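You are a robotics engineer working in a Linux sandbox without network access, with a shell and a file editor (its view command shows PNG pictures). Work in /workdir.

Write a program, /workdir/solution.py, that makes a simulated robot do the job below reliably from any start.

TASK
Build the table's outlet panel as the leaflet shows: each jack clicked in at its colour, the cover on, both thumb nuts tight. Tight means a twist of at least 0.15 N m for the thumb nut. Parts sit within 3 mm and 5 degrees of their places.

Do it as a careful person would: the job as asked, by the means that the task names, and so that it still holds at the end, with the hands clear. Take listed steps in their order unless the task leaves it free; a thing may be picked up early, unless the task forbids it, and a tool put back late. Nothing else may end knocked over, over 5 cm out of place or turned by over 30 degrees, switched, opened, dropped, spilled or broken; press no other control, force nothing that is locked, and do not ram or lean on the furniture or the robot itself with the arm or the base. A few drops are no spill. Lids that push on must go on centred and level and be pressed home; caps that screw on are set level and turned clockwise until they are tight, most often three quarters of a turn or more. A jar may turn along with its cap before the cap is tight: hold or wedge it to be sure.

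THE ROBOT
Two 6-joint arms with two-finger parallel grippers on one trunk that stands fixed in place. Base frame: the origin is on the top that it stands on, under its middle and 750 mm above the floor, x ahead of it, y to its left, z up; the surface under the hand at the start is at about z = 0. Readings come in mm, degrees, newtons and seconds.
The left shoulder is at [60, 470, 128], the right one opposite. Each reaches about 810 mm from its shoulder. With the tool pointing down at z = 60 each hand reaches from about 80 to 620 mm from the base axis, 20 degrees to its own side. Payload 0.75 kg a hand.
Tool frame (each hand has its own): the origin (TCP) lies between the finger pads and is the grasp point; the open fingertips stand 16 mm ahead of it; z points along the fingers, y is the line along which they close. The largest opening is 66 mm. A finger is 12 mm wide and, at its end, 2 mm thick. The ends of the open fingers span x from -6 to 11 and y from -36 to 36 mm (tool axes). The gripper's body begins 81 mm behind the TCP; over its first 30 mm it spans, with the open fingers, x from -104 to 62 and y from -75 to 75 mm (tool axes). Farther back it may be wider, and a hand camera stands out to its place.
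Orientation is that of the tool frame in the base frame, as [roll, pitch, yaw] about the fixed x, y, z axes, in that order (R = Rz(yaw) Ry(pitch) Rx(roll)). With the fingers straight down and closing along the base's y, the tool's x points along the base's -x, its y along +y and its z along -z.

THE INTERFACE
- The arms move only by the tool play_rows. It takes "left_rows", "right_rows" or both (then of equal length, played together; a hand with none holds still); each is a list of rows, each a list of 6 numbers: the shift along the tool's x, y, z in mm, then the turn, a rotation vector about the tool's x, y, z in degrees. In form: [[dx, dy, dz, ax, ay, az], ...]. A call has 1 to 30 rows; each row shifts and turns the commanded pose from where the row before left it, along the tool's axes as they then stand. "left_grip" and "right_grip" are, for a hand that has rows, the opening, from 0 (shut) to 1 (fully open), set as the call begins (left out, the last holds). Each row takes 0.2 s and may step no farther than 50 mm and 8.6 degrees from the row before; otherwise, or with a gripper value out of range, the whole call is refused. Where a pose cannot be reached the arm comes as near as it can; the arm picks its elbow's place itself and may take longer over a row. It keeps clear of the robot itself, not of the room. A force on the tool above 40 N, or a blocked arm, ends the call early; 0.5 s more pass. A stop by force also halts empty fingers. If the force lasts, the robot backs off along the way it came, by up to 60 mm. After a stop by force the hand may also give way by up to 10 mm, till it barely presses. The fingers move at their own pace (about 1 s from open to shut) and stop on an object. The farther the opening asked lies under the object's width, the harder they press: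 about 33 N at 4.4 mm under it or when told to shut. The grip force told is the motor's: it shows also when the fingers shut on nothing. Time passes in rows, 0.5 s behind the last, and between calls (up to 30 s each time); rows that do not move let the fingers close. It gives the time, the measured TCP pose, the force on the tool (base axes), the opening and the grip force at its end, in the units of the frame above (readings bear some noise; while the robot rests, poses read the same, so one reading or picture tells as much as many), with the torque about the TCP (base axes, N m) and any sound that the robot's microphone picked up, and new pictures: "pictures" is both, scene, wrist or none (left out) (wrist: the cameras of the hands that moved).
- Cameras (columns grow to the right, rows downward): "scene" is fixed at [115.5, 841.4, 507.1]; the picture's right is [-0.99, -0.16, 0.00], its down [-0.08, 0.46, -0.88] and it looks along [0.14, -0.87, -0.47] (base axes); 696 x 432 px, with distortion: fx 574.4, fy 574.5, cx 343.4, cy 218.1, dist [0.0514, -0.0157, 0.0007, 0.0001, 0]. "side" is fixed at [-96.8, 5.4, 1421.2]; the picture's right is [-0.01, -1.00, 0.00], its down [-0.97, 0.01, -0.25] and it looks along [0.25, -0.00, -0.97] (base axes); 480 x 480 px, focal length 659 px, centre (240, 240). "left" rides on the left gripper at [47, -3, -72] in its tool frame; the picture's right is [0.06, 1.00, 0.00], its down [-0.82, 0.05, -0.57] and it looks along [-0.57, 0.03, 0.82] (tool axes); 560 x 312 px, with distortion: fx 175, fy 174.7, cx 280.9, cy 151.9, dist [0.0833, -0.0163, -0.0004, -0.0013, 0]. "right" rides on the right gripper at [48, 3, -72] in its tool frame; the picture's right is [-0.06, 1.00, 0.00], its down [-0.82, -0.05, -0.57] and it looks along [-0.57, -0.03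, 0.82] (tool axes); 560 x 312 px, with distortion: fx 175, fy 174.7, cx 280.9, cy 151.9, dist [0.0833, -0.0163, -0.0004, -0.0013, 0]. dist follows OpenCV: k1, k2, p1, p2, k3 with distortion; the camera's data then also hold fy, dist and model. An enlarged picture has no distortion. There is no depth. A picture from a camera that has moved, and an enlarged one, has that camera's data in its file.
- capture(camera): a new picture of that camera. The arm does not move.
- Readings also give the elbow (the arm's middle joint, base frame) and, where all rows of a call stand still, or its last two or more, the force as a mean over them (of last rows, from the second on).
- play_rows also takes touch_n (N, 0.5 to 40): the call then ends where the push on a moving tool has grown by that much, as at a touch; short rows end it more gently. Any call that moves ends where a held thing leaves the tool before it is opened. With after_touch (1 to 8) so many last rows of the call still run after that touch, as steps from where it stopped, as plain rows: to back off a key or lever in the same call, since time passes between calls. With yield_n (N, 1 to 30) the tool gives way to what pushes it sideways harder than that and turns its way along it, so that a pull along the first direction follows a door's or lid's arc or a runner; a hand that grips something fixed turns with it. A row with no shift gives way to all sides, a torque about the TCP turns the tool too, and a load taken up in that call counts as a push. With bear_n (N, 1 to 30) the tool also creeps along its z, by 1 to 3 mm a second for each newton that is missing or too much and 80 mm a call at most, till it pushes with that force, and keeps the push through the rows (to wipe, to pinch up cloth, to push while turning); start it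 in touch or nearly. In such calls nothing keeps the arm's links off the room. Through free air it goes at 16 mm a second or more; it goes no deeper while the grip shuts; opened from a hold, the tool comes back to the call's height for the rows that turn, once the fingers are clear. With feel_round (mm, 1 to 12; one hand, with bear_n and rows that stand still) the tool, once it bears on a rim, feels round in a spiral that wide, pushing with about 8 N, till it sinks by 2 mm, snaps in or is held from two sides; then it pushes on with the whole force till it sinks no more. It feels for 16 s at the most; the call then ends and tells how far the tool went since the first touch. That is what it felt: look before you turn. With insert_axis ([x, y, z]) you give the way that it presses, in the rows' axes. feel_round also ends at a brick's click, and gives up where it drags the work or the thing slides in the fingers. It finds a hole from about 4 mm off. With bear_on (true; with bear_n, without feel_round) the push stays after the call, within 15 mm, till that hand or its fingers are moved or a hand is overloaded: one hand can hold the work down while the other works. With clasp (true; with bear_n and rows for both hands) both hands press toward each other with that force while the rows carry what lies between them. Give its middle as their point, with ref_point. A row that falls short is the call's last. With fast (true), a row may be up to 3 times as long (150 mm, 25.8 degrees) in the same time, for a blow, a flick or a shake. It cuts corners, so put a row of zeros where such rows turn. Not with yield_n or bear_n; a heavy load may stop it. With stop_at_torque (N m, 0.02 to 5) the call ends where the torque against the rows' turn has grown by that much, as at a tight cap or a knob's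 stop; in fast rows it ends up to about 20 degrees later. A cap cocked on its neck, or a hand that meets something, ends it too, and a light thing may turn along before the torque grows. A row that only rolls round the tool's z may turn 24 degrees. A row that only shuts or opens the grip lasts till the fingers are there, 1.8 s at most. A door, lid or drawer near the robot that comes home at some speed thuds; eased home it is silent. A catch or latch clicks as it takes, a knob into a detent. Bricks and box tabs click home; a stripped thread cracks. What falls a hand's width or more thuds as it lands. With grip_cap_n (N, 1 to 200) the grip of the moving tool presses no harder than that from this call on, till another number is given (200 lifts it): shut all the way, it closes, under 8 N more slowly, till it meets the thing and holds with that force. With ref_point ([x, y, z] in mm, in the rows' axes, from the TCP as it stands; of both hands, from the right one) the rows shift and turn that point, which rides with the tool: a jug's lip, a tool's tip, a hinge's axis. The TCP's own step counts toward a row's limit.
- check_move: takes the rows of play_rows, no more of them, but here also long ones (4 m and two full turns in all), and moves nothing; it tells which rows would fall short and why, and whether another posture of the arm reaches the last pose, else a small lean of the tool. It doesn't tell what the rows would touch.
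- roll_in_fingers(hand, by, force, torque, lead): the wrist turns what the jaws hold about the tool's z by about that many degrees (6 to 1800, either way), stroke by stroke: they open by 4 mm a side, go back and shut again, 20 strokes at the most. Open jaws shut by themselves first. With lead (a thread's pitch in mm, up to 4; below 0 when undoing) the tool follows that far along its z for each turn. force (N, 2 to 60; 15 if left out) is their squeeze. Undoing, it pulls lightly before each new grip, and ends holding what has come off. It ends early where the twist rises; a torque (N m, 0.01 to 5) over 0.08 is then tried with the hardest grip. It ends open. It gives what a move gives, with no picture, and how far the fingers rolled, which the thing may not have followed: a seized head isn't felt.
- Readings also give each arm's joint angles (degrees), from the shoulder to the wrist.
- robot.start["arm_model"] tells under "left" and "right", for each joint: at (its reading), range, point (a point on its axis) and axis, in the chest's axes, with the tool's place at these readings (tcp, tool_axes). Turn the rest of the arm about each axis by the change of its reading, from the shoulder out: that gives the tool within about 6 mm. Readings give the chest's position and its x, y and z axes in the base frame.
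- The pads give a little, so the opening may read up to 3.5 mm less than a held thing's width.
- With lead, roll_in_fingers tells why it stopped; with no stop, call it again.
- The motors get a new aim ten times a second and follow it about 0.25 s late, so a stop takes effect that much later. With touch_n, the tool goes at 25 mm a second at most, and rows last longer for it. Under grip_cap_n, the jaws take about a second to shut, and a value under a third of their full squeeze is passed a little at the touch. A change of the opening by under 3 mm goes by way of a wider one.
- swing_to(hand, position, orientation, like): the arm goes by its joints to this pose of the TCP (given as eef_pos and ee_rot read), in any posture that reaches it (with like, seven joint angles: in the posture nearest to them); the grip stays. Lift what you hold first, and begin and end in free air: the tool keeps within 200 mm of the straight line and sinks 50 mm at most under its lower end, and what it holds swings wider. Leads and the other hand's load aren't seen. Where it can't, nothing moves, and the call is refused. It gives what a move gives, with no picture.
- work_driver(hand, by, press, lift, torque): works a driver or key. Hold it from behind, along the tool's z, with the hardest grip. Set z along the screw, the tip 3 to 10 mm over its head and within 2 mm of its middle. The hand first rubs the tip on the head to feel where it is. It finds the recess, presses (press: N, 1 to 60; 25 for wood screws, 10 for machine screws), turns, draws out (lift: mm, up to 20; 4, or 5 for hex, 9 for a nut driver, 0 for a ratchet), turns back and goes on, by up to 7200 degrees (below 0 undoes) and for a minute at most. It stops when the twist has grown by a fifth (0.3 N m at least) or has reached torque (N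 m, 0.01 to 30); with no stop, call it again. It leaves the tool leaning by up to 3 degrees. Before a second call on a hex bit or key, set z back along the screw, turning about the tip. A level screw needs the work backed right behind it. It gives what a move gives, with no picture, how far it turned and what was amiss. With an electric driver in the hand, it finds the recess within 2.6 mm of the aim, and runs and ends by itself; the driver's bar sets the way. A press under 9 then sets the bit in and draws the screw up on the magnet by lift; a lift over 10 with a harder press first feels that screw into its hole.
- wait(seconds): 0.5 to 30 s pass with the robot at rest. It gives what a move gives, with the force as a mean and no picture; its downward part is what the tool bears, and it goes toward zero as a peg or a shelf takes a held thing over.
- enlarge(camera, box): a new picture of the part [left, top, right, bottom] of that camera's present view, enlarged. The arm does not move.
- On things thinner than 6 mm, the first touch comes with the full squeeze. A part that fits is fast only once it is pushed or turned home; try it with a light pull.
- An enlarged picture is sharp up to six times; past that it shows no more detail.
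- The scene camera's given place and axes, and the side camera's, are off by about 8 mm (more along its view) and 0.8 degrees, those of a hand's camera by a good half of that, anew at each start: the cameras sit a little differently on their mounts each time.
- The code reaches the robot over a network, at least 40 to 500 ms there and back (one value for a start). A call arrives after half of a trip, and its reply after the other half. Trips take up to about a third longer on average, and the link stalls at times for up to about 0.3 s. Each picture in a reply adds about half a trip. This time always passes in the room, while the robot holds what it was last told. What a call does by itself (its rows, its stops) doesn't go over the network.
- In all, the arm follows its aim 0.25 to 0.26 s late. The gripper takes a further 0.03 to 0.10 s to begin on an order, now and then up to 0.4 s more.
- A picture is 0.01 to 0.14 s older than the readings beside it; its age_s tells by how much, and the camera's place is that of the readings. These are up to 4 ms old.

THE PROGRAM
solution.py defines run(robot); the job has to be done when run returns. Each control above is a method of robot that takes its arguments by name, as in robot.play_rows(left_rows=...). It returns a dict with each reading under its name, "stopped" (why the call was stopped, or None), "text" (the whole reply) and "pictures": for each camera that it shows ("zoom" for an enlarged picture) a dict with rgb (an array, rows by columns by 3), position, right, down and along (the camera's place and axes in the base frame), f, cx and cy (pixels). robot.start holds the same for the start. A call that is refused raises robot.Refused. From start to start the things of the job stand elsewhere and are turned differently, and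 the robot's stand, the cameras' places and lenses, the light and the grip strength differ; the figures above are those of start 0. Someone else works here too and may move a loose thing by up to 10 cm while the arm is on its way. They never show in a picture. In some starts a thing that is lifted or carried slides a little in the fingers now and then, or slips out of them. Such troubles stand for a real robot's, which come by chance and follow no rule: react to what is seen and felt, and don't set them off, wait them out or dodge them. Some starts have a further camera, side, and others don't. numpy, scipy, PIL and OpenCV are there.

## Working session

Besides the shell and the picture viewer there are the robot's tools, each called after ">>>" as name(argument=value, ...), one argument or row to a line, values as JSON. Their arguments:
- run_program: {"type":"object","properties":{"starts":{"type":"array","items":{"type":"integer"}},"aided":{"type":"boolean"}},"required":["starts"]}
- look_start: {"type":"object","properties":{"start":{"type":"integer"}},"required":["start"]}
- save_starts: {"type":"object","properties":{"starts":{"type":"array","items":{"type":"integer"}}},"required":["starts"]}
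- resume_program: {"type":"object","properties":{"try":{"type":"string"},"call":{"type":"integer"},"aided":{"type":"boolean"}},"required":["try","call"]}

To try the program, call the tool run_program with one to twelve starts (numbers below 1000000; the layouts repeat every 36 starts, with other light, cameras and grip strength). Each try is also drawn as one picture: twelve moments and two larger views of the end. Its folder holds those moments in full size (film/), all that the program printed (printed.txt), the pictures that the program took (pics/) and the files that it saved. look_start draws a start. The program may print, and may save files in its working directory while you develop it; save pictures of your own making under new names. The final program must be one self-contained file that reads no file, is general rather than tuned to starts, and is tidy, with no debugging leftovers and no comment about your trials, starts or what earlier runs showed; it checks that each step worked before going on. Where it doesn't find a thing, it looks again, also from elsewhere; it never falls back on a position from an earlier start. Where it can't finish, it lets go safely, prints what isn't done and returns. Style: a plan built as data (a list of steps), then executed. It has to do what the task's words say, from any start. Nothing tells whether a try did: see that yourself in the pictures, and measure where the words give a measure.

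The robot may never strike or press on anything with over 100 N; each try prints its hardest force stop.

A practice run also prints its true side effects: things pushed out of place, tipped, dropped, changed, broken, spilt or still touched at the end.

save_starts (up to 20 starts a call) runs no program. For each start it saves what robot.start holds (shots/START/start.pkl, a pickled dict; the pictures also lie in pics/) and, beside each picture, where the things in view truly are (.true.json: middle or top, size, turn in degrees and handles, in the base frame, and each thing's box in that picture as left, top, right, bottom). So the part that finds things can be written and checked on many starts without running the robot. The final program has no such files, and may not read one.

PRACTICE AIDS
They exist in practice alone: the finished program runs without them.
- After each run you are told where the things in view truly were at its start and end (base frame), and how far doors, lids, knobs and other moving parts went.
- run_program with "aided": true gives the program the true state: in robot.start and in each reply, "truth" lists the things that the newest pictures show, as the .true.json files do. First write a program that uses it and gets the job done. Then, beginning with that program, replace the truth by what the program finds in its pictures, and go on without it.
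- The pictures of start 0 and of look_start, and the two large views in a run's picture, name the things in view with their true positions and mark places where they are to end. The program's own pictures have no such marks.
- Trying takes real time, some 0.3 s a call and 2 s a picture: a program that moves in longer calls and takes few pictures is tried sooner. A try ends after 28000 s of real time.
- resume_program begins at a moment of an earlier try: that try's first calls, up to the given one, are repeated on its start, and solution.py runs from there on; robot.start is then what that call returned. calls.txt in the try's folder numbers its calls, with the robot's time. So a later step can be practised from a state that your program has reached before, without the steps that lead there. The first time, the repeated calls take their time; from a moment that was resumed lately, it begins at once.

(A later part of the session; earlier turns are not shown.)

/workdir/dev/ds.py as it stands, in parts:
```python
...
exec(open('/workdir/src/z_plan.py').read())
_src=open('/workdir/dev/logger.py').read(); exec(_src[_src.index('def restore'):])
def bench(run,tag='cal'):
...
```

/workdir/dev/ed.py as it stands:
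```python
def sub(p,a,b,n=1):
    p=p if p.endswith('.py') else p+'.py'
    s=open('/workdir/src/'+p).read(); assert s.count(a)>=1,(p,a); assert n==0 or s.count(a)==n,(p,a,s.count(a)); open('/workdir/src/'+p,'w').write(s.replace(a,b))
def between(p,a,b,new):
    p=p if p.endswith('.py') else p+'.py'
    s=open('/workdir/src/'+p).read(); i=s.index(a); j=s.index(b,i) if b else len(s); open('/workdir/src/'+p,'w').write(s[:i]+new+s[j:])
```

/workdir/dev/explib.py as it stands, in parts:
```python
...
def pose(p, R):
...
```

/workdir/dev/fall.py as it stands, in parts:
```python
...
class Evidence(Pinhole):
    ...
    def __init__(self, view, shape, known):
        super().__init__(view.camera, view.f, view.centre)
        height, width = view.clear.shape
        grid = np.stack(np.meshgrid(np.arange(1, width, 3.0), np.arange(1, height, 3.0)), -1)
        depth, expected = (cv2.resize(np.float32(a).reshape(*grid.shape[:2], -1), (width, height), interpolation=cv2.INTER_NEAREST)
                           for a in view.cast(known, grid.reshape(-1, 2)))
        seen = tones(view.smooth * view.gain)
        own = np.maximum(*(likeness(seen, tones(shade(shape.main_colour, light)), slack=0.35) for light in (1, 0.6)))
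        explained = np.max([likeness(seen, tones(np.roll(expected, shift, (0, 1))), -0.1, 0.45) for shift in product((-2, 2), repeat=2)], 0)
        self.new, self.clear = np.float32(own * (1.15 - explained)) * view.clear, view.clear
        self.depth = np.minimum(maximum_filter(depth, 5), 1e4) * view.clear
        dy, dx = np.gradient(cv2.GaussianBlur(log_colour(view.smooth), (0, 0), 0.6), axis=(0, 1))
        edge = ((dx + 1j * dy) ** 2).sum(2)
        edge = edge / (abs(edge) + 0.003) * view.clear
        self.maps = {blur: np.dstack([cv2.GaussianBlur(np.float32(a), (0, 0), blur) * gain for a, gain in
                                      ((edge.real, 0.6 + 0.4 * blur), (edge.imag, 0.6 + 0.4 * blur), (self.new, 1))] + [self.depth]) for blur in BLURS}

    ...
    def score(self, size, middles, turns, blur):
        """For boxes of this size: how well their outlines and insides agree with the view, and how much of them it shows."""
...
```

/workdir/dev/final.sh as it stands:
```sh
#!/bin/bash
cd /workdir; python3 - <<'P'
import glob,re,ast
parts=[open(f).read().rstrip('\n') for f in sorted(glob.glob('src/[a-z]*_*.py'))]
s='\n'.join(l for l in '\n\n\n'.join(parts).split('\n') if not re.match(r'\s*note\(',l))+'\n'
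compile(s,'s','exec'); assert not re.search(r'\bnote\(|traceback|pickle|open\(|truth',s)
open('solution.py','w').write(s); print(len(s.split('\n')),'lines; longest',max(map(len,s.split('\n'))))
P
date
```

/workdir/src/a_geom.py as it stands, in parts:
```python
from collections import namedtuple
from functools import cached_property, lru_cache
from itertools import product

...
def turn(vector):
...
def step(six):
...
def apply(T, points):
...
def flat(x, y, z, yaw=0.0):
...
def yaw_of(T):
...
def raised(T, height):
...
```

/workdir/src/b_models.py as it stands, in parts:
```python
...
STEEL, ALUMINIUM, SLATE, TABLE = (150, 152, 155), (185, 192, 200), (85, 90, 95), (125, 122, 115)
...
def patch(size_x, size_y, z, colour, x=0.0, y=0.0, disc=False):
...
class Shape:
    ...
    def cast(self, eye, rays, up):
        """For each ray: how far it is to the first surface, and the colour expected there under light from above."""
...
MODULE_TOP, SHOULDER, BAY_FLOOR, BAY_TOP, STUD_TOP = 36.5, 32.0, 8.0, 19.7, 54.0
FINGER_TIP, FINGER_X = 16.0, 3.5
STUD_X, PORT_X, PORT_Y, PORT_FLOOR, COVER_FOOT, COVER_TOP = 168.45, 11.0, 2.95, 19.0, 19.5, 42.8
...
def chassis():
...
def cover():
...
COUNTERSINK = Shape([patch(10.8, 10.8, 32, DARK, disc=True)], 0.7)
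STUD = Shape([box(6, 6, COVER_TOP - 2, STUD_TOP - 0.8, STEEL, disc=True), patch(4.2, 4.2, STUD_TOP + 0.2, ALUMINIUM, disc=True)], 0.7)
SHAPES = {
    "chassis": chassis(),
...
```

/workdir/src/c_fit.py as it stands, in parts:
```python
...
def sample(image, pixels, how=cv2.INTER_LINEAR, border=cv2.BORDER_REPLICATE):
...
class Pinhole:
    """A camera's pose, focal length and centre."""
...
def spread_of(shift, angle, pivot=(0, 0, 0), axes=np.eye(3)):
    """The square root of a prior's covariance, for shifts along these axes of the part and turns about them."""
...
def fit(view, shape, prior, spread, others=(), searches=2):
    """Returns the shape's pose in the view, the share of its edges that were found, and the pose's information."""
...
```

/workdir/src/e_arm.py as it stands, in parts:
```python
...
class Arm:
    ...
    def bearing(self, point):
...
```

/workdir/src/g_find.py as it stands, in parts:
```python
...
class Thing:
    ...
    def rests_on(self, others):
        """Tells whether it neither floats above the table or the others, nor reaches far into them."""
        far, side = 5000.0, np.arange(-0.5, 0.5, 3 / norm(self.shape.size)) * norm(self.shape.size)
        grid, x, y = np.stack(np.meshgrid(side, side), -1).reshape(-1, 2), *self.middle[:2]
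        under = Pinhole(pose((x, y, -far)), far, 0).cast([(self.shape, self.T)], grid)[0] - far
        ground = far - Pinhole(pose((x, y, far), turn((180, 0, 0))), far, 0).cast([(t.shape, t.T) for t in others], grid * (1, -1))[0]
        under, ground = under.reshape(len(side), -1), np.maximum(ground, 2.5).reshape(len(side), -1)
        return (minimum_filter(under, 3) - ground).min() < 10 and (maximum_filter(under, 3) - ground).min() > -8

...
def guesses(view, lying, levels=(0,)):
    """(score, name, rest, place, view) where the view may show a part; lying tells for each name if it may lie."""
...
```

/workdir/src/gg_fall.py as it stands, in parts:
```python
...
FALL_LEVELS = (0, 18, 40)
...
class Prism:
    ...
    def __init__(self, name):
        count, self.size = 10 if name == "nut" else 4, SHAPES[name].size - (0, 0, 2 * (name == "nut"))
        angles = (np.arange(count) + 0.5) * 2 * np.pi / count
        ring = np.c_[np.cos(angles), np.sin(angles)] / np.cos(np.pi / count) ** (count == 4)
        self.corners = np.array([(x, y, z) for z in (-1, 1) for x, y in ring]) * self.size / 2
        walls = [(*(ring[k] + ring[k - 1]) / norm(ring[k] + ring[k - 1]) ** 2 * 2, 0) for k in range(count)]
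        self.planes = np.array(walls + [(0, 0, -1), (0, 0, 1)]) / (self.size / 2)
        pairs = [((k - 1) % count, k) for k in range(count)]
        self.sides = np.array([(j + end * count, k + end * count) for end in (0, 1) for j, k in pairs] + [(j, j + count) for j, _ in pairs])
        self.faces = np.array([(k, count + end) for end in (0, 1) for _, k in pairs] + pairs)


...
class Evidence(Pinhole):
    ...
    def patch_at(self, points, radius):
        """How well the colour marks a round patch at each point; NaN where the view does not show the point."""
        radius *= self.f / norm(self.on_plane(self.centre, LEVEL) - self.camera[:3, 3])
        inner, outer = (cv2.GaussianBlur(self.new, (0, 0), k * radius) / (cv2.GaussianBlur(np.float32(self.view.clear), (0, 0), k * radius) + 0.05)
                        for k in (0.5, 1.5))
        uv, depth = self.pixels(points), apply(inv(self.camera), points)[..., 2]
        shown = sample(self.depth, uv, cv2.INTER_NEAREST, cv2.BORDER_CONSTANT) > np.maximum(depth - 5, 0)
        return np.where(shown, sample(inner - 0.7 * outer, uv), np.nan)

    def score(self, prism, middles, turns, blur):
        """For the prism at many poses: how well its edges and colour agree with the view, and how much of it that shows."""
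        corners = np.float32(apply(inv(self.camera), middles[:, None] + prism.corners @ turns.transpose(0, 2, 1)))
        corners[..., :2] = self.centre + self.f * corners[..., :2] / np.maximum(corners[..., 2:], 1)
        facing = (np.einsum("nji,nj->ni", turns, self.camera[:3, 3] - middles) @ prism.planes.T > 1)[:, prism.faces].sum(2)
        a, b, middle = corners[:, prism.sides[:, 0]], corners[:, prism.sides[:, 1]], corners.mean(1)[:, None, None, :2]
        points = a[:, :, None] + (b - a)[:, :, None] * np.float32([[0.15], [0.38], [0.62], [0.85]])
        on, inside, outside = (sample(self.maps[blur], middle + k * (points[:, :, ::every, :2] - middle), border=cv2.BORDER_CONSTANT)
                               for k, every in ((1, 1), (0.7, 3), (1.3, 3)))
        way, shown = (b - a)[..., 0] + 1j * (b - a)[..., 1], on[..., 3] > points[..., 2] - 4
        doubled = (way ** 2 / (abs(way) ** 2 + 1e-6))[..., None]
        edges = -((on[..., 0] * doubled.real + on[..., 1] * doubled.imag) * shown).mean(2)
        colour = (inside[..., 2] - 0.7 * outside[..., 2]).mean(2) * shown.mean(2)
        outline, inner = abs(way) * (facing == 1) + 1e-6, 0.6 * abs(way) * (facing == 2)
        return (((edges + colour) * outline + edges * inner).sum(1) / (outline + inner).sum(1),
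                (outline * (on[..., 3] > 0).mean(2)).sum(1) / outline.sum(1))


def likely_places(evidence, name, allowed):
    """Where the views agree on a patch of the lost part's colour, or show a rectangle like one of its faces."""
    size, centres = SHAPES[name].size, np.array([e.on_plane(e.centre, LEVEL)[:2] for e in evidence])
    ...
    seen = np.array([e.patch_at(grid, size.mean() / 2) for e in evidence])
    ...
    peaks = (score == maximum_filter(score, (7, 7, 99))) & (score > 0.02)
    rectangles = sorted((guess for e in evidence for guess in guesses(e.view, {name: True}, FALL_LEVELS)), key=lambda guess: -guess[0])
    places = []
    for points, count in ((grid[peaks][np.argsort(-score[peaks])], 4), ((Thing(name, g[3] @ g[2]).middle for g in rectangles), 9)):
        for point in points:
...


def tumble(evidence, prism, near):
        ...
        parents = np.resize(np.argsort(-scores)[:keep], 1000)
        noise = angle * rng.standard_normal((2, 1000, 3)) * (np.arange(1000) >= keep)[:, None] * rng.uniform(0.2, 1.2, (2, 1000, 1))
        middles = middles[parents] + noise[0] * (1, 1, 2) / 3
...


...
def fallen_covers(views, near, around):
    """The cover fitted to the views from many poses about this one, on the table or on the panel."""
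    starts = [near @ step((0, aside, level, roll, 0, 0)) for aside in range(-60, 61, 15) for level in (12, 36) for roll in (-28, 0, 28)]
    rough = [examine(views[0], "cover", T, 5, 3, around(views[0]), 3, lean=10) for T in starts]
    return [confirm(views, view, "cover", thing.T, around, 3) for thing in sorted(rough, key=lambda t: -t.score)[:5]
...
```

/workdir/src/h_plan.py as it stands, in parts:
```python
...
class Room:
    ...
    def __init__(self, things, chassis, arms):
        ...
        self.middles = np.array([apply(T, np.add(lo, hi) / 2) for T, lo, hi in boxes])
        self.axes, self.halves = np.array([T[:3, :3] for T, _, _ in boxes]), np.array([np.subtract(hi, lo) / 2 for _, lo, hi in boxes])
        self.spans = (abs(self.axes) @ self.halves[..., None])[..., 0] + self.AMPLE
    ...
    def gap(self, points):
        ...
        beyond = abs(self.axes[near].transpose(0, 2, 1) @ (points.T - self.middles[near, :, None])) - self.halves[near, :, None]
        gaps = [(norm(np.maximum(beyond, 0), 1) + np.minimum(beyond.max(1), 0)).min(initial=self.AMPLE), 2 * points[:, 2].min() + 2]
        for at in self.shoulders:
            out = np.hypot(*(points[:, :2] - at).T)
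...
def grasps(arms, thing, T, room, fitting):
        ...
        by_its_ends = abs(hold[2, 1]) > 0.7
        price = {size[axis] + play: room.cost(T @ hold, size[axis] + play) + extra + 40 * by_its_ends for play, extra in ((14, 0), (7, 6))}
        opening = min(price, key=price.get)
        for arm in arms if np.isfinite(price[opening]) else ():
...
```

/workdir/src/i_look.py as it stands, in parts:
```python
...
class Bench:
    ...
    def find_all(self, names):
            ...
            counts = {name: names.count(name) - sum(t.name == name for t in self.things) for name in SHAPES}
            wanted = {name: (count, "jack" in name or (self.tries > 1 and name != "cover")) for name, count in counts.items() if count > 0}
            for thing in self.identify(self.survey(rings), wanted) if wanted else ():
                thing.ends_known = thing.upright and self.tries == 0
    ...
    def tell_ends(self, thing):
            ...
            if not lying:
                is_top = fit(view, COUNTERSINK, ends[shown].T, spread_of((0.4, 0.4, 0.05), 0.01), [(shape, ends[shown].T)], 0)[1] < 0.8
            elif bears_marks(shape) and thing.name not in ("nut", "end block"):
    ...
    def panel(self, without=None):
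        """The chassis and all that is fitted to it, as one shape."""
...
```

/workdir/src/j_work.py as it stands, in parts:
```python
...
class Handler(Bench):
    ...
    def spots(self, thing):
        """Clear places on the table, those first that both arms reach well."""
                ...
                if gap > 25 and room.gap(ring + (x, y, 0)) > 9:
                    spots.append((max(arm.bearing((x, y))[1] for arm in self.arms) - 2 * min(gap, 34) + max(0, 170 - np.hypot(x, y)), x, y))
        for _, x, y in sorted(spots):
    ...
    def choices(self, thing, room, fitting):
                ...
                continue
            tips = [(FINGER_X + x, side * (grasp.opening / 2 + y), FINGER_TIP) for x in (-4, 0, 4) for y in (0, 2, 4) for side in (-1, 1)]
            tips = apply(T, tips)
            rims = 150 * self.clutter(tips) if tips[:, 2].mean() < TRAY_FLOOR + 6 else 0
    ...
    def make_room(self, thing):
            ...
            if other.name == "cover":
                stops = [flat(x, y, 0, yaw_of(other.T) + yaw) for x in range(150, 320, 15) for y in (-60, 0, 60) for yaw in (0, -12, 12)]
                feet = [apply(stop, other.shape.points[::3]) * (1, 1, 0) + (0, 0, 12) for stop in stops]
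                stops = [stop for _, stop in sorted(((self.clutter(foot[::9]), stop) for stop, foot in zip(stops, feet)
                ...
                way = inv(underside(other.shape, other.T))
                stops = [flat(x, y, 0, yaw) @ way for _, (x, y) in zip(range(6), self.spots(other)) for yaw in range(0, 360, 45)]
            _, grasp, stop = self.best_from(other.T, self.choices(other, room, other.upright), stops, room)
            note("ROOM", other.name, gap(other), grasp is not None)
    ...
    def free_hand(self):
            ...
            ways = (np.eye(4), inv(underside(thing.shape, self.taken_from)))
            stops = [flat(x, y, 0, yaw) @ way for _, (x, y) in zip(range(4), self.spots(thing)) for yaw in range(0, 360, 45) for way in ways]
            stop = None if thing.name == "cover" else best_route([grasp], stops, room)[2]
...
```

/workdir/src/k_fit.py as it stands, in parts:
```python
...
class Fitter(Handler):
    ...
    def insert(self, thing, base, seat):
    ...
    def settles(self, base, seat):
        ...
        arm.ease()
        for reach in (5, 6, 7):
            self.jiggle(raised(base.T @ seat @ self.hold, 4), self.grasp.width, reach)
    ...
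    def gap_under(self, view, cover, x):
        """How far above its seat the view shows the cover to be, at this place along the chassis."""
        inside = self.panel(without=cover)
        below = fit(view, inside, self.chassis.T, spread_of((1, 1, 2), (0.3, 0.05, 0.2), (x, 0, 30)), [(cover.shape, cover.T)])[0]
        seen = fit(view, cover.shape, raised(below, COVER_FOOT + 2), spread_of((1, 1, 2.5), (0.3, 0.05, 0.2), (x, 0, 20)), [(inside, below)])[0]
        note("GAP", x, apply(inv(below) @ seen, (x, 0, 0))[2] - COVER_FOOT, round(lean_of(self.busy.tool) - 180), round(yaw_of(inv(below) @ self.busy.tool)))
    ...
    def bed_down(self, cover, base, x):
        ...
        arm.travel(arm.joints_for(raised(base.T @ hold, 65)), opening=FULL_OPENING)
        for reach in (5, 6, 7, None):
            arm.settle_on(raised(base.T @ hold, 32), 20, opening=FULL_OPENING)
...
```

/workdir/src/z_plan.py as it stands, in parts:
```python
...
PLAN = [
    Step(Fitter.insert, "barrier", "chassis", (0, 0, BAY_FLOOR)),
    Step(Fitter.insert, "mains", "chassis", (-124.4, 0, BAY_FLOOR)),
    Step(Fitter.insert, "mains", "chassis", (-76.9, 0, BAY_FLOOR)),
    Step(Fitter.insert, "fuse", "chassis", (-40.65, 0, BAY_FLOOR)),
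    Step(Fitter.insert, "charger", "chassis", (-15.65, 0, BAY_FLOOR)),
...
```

```bash
cd /workdir/dev; cat > /tmp/ed1.py <<'E'
import sys; sys.path.insert(0,'/workdir/dev')
from ed import *
sub('a_geom','from collections import namedtuple','''"""Builds the table's outlet panel: modules, jacks, end blocks, cover and thumb nuts, as PLAN at the end lists them.

The arms' readings are some millimetres and degrees off, so every move is guided by the hand cameras: models of the parts
are fitted to the edges in their pictures. Each step is checked by sight, sound or feel, and tried again if it failed.
"""
from collections import namedtuple''')
sub('b_models','STEEL, disc=True), patch(4.2, 4.2, STUD_TOP + 0.2, ALUMINIUM, disc=True)], 0.7)','STEEL, disc=True),\n              patch(4.2, 4.2, STUD_TOP + 0.2, ALUMINIUM, disc=True)], 0.7)')
sub('g_find','''        ground = far - Pinhole(pose((x, y, far), turn((180, 0, 0))), far, 0).cast([(t.shape, t.T) for t in others], grid * (1, -1))[0]''','''        from_above = Pinhole(pose((x, y, far), turn((180, 0, 0))), far, 0)
        ground = far - from_above.cast([(t.shape, t.T) for t in others], grid * (1, -1))[0]''')
sub('gg_fall','''for j, k in pairs] + [(j, j + count) for j, _ in pairs])''','''for j, k in pairs]
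                              + [(j, j + count) for j, _ in pairs])''')
sub('gg_fall','''        depth, expected = (cv2.resize(np.float32(a).reshape(*grid.shape[:2], -1), (width, height), interpolation=cv2.INTER_NEAREST)
                           for a in view.cast(known, grid.reshape(-1, 2)))''','''        coarse = (np.float32(a).reshape(*grid.shape[:2], -1) for a in view.cast(known, grid.reshape(-1, 2)))
        depth, expected = (cv2.resize(a, (width, height), interpolation=cv2.INTER_NEAREST) for a in coarse)''')
sub('gg_fall','''-0.1, 0.45) for shift in product((-2, 2), repeat=2)], 0)''','''-0.1, 0.45)
                            for shift in product((-2, 2), repeat=2)], 0)''')
sub('gg_fall','''        inner, outer = (cv2.GaussianBlur(self.new, (0, 0), k * radius) / (cv2.GaussianBlur(np.float32(self.view.clear), (0, 0), k * radius) + 0.05)
                        for k in (0.5, 1.5))''','''        clear = np.float32(self.view.clear)
        inner, outer = (cv2.GaussianBlur(self.new, (0, 0), k * radius) / (cv2.GaussianBlur(clear, (0, 0), k * radius) + 0.05)
                        for k in (0.5, 1.5))''')
sub('gg_fall','''        on, inside, outside = (sample(self.maps[blur], middle + k * (points[:, :, ::every, :2] - middle), border=cv2.BORDER_CONSTANT)
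                               for k, every in ((1, 1), (0.7, 3), (1.3, 3)))''','''        rings = (middle + k * (points[:, :, ::every, :2] - middle) for k, every in ((1, 1), (0.7, 3), (1.3, 3)))
        on, inside, outside = (sample(self.maps[blur], ring, border=cv2.BORDER_CONSTANT) for ring in rings)''')
sub('gg_fall','''    rectangles = sorted((guess for e in evidence for guess in guesses(e.view, {name: True}, FALL_LEVELS)), key=lambda guess: -guess[0])
    places = []
    for points, count in ((grid[peaks][np.argsort(-score[peaks])], 4), ((Thing(name, g[3] @ g[2]).middle for g in rectangles), 9)):''','''    rectangles = sorted((g for e in evidence for g in guesses(e.view, {name: True}, FALL_LEVELS)), key=lambda g: -g[0])
    patches, places = grid[peaks][np.argsort(-score[peaks])], []
    for points, count in ((patches, 4), ((Thing(name, place @ rest).middle for _, _, rest, place, _ in rectangles), 9)):''')
sub('gg_fall','''        noise = angle * rng.standard_normal((2, 1000, 3)) * (np.arange(1000) >= keep)[:, None] * rng.uniform(0.2, 1.2, (2, 1000, 1))''','''        noise = angle * rng.standard_normal((2, 1000, 3)) * rng.uniform(0.2, 1.2, (2, 1000, 1))
        noise[:, :keep] = 0''')
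sub('gg_fall','''    starts = [near @ step((0, aside, level, roll, 0, 0)) for aside in range(-60, 61, 15) for level in (12, 36) for roll in (-28, 0, 28)]''','''    starts = [near @ step((0, aside, level, roll, 0, 0))
              for aside, level, roll in product(range(-60, 61, 15), (12, 36), (-28, 0, 28))]''')
sub('h_plan','''        self.axes, self.halves = np.array([T[:3, :3] for T, _, _ in boxes]), np.array([np.subtract(hi, lo) / 2 for _, lo, hi in boxes])''','''        self.axes = np.array([T[:3, :3] for T, _, _ in boxes])
        self.halves = np.array([np.subtract(hi, lo) / 2 for _, lo, hi in boxes])''')
sub('h_plan','''.min(initial=self.AMPLE), 2 * points[:, 2].min() + 2]''','''.min(initial=self.AMPLE),
                2 * points[:, 2].min() + 2]''')
sub('h_plan','''+ extra + 40 * by_its_ends for play, extra in ((14, 0), (7, 6))}''','''+ extra + 40 * by_its_ends
                 for play, extra in ((14, 0), (7, 6))}''')
sub('i_look','''name != "cover")) for name, count in counts.items() if count > 0}''','''name != "cover"))
                      for name, count in counts.items() if count > 0}''')
sub('i_look','''                is_top = fit(view, COUNTERSINK, ends[shown].T, spread_of((0.4, 0.4, 0.05), 0.01), [(shape, ends[shown].T)], 0)[1] < 0.8''','''                T = ends[shown].T
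                is_top = fit(view, COUNTERSINK, T, spread_of((0.4, 0.4, 0.05), 0.01), [(shape, T)], 0)[1] < 0.8''')
sub('j_work','''                    spots.append((max(arm.bearing((x, y))[1] for arm in self.arms) - 2 * min(gap, 34) + max(0, 170 - np.hypot(x, y)), x, y))''','''                    reach = max(arm.bearing((x, y))[1] for arm in self.arms)
                    spots.append((reach - 2 * min(gap, 34) + max(0, 170 - np.hypot(x, y)), x, y))''')
sub('j_work','''            tips = [(FINGER_X + x, side * (grasp.opening / 2 + y), FINGER_TIP) for x in (-4, 0, 4) for y in (0, 2, 4) for side in (-1, 1)]
            tips = apply(T, tips)''','''            tips = apply(T, [(FINGER_X + x, side * (grasp.opening / 2 + y), FINGER_TIP)
                             for x, y, side in product((-4, 0, 4), (0, 2, 4), (-1, 1))])''')
sub('j_work','''                stops = [flat(x, y, 0, yaw_of(other.T) + yaw) for x in range(150, 320, 15) for y in (-60, 0, 60) for yaw in (0, -12, 12)]''','''                stops = [flat(x, y, 0, yaw_of(other.T) + yaw)
                         for x, y, yaw in product(range(150, 320, 15), (-60, 0, 60), (0, -12, 12))]''')
sub('j_work','''            stops = [flat(x, y, 0, yaw) @ way for _, (x, y) in zip(range(4), self.spots(thing)) for yaw in range(0, 360, 45) for way in ways]''','''            stops = [flat(x, y, 0, yaw) @ way for (x, y), yaw, way in product(islice(self.spots(thing), 4), range(0, 360, 45), ways)]''')
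sub('j_work','''            stops = [flat(x, y, 0, yaw) @ way for (x, y), yaw, way in product(islice(self.spots(thing), 4), range(0, 360, 45), ways)]''','''            stops = [flat(x, y, 0, yaw) @ way
                     for (x, y), yaw, way in product(islice(self.spots(thing), 4), range(0, 360, 45), ways)]''')
sub('j_work','for _, (x, y) in zip(range(6), self.spots(other))','for x, y in islice(self.spots(other), 6)')
sub('a_geom','from itertools import product','from itertools import islice, product')
sub('k_fit','''        below = fit(view, inside, self.chassis.T, spread_of((1, 1, 2), (0.3, 0.05, 0.2), (x, 0, 30)), [(cover.shape, cover.T)])[0]
        seen = fit(view, cover.shape, raised(below, COVER_FOOT + 2), spread_of((1, 1, 2.5), (0.3, 0.05, 0.2), (x, 0, 20)), [(inside, below)])[0]''','''        below = fit(view, inside, self.chassis.T, spread_of((1, 1, 2), turns, (x, 0, 30)), [(cover.shape, cover.T)])[0]
        guess = raised(below, COVER_FOOT + 2)
        seen = fit(view, cover.shape, guess, spread_of((1, 1, 2.5), turns, (x, 0, 20)), [(inside, below)])[0]''')
sub('k_fit','inside = self.panel(without=cover)','inside, turns = self.panel(without=cover), (0.3, 0.05, 0.2)')
sub('k_fit','for reach in (5, 6, 7):','for reach in (6, 7, 8):')
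sub('k_fit','for reach in (5, 6, 7, None):','for reach in (6, 7, 8, None):')
E
python3 /tmp/ed1.py; cd ..; dev/final.sh; python3 dev/lint.py 130; grep -n "cov:" -o /dev/null; python3 dev/sum.py 031; python3 dev/sum.py 030
```

```text
2378 lines; longest 129
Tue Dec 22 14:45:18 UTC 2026
0 lines over 130
80 # A part's origin is the middle of its foot; x runs along the panel, y across it, z up.
1291 # tip: how high the fingertips hold the part for fitting it; across: the axes along which they may close then,
1292 # with their costs; turns: the turns under which it is the same; slide: how it may shift and turn in the fingers.
1293 # clear: the height above its seat at which it clears all else; play: how roomy the way in is; height: where above
1294 # its seat it is lined up; gates: the heights (aim, limit) that it must then sink to, one after the other.
1437 # The spots that the cameras look at, as rings round a shoulder: (radius, bearings outward from straight ahead).
37: bar:l21+ cha:l15+ yelJ:r0x+ end:r0 <567 the end block is not where it was expected> end:r0+xxxxxxx+xxxxxxx <686 the end block does not go in> end:r0+xxxxxxx+xxxxxx+xxxxxx <836 the end block does not go in> end:r10+xxxxx+xxx+ end:l0x+xxxxxx++ cov:r5xxxxx+ nut:r0+.......!! nut:l0+.......!!
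41: bar:l25+ cha:l15+ {491 None [('heard', 'pop')]} {516 None [('heard', 'pop')]}P end:r10xxx++ end:l0++ cov:r10xxxxx+ nut:r0+.......!! nut:l0+.......!!
42: bar:l15x+ mai:l0 <175 the mains is not where it was expected> fus:l0x+ cha:l10xx+ vid:l15+ whi:r0?+ bla:r0x+ end:r0+xxxxxxxx+x <721 the end block does not go in> end:r0x+x+ end:l0+x+ nut:r0+.......!! {1034 stopped in row 7 (right hand): the held thing left the tool; the commanded pose } <1034 the right arm was stopped: stopped in row 7 (right hand): the held thi> nut:r43~ nut:l0+.......!!
44: bar:l17+ vid:r0xxx?xxx? <389 the video does not go in> greJ:r1+ end:r0+xxxx+ end:r20~ end:l0+xxxxxxxxx <839 the end block does not go in> end:l0+xxxxxx+xxxxxxx+xxxxxx <988 the end block does not go in> end:l0+xxxxxx+xxxxxxx+x+ cov:r5x+ nut:r0 <1184 the nut is not where it was expected> nut:r0+.......!! nut:l0+.......!!
46: bar:l11+ {486 None [('heard', 'pop')]} {488 None [('heard', 'pop')]}P end:r5+x+ end:l0+x+ nut:r0+......!! nut:l0+...!!
48: bar:l22+ fus:l15+ vid:r0x+ bla:r0 <429 the blank is not where it was expected> whi:r15+ {602 None [('heard', 'pop')]}P {639 None [('heard', 'pop')]}P end:r0x++ end:l0+xx+ cov:r0x+ nut:r0+.......!! nut:l0+. <1134 the nut missed its stud and may sit crooked in the fingers> nut:l0+.......!!
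49: <341 the fuse is not where it was expected> fus:l20~ fus:r5x+ bla:l1~ bla:r0x+ {667 None [('heard', 'pop')]}P end:r5++ end:r0++ cov:r0x+ nut:r0+.......!! <1056 the stud is out of reach> <1066 the stud is out of reach> <1076 the stud is out of reach> <1100 the stud is out of reach> <1110 the stud is out of reach> <1120 the stud is out of reach> <1144 the stud is out of reach> <1154 the stud is out of reach> <1164 the stud is out of reach>
50: bar:l20+ whi:l20~ yelJ:r0x+ {510 None [('heard', 'pop')]} greJ:r30~ end:r0+xxxxxxxx+xxxxxx <702 the end block does not go in> end:r0+xxxxxx+xxxxxx++ end:r20~ end:l0+xxxxxxx+xxxxxxx <947 the end block does not go in> end:l0+x+ nut:r0+.......!! nut:l0+.......!!
53: bar:l15+ cha:l5x+ vid:l15+ end:r20~ end:r0??? <609 the end block does not go in> end:r5+x+xxxxxxxx <710 the end block does not go in> end:r0++ end:r20~ end:l0++ cov:r5xxxxxxxx <940 the cover does not go in> cov:r5?xxxxxxx <1076 the cover does not go in> cov:r5xx?x+ nut:r0 <1190 the fingers met something beside the nut> nut:r0+.......!! nut:l0+....... FAIL
55: bar:r27+ mai:r15+ end:r20~ end:r0+xxxxxx+xxxxxx+xxxxxxx <720 the end block does not go in> end:r0x++ end:r15+xxxxxx+xxxxxxxx <888 the end block does not go in> end:l5++ cov:r0x+ nut:r0+.......!! <1147 the stud is out of reach> <1156 the stud is out of reach> <1165 the stud is out of reach> <1177 the stud is out of reach> <1186 the stud is out of reach> <1195 the stud is out of reach> <1207 the stud is out of reach> <1216 the stud is out of reach> <1225 the stud is out of reach>
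58: bar:r25+ mai:l10?+ vid:l20~ bla:r15+ yelJ:r0+P end:r0+xxxxxxxx+x+ end:l0 {727 stopped in row 7 (left hand): the held thing left the tool; the commanded pose i} <727 the left arm was stopped: stopped in row 7 (left hand): the held thing> end:l6++ cov:r5x+ nut:r0+.......!! nut:l0+.......!!
81: bar:l17xx+ cha:l15x+ bla:l20~ greJ:r50~ end:r0+xxxxxxxx++ end:r30~ end:l0+x+ nut:r0+.......!! nut:l0+.......!!
18: bar:l20+ cha:l10x+ whi:l30~ {499 None [('heard', 'pop')]}P end:r0+xx+ end:l0+xxx+ nut:r0+.......!! nut:l0+.......!!
19: bar:r22+ mai:r15x+ end:r20~ end:r0+xx+ end:r15++ cov:r0xx+ nut:r0+.......!! <900 the nut is not where it was expected> nut:l0+.......!!
20: bar:l15+ fus:l5x+ cha:l15xx+ {528 None [('heard', 'pop')]} end:r0x++ end:l0+x+ cov:r5xx??+ nut:r0+. <851 the nut missed its stud and may sit crooked in the fingers> nut:r0+.......!! <1034 the nut is not where it was expected> nut:l0+.......!!
21: bar:l19+ cha:l15+ end:r0+xx+ end:l0++ nut:r0+.......!! nut:l0+.......!!
22: bar:r25+ <190 the mains is not where it was expected> cha:r0x+ bla:r15+ redJ:r0+P yelJ:r0+P end:r0+xxxxxx++ end:l0+xxxxx+ nut:r0+.......!! nut:r20~ nut:r20~ nut:r20~ nut:r20~ <1127 there is no way to take the nut> <1136 there is no way to take the nut> <1145 there is no way to take the nut> <1156 there is no way to take the nut> <1165 there is no way to take the nut> <1174 there is no way to take the nut> <1185 there is no way to take the nut> <1194 there is no way to take the nut> <1203 there is no way to take the nut>
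23: bar:l22+ fus:l15+ whi:l20~ <716 the black carrier was not found> <895 the black carrier was not found> bla:r5xx?+ {1212 None [('heard', 'pop')]}P end:r0++ end:l0++ nut:r0+.......!! nut:l0+.......!!
45: bar:l17+ <167 the barrier is not where it was expected> bar:r1+ cha:l15+ bla:l20~ greJ:r50~ end:r0+xxxxxx+x?+?+xx? <868 the end block does not go in> end:r0+xxxxxx+xxxxxx+x?+? <1093 the end block does not go in> end:r0 {1117 stopped in row 7 (right hand): the held thing left the tool; the commanded pose } <1117 the right arm was stopped: stopped in row 7 (right hand): the held thi> end:r10+?+?+x? <1229 the end block does not go in> end:r5+x+ end:r30~ end:r15+?++ nut:r0+.......!! nut:l0+.......!!
47: vid:l15x+ bla:r0x+ redJ:r40~ yelJ:r0x+ end:r1~ end:r0x++ end:l0+x+ nut:r0+. <863 the nut missed its stud and may sit crooked in the fingers> nut:r0+.......!! nut:l0+.......!!
```

```bash
cd /workdir; cp -r src /tmp/src_bak13; cp solution.py /tmp/final_v1.py; python3 -c "
import solution; print(len(solution.PLAN))"; rm -rf __pycache__
```

```text
18
```

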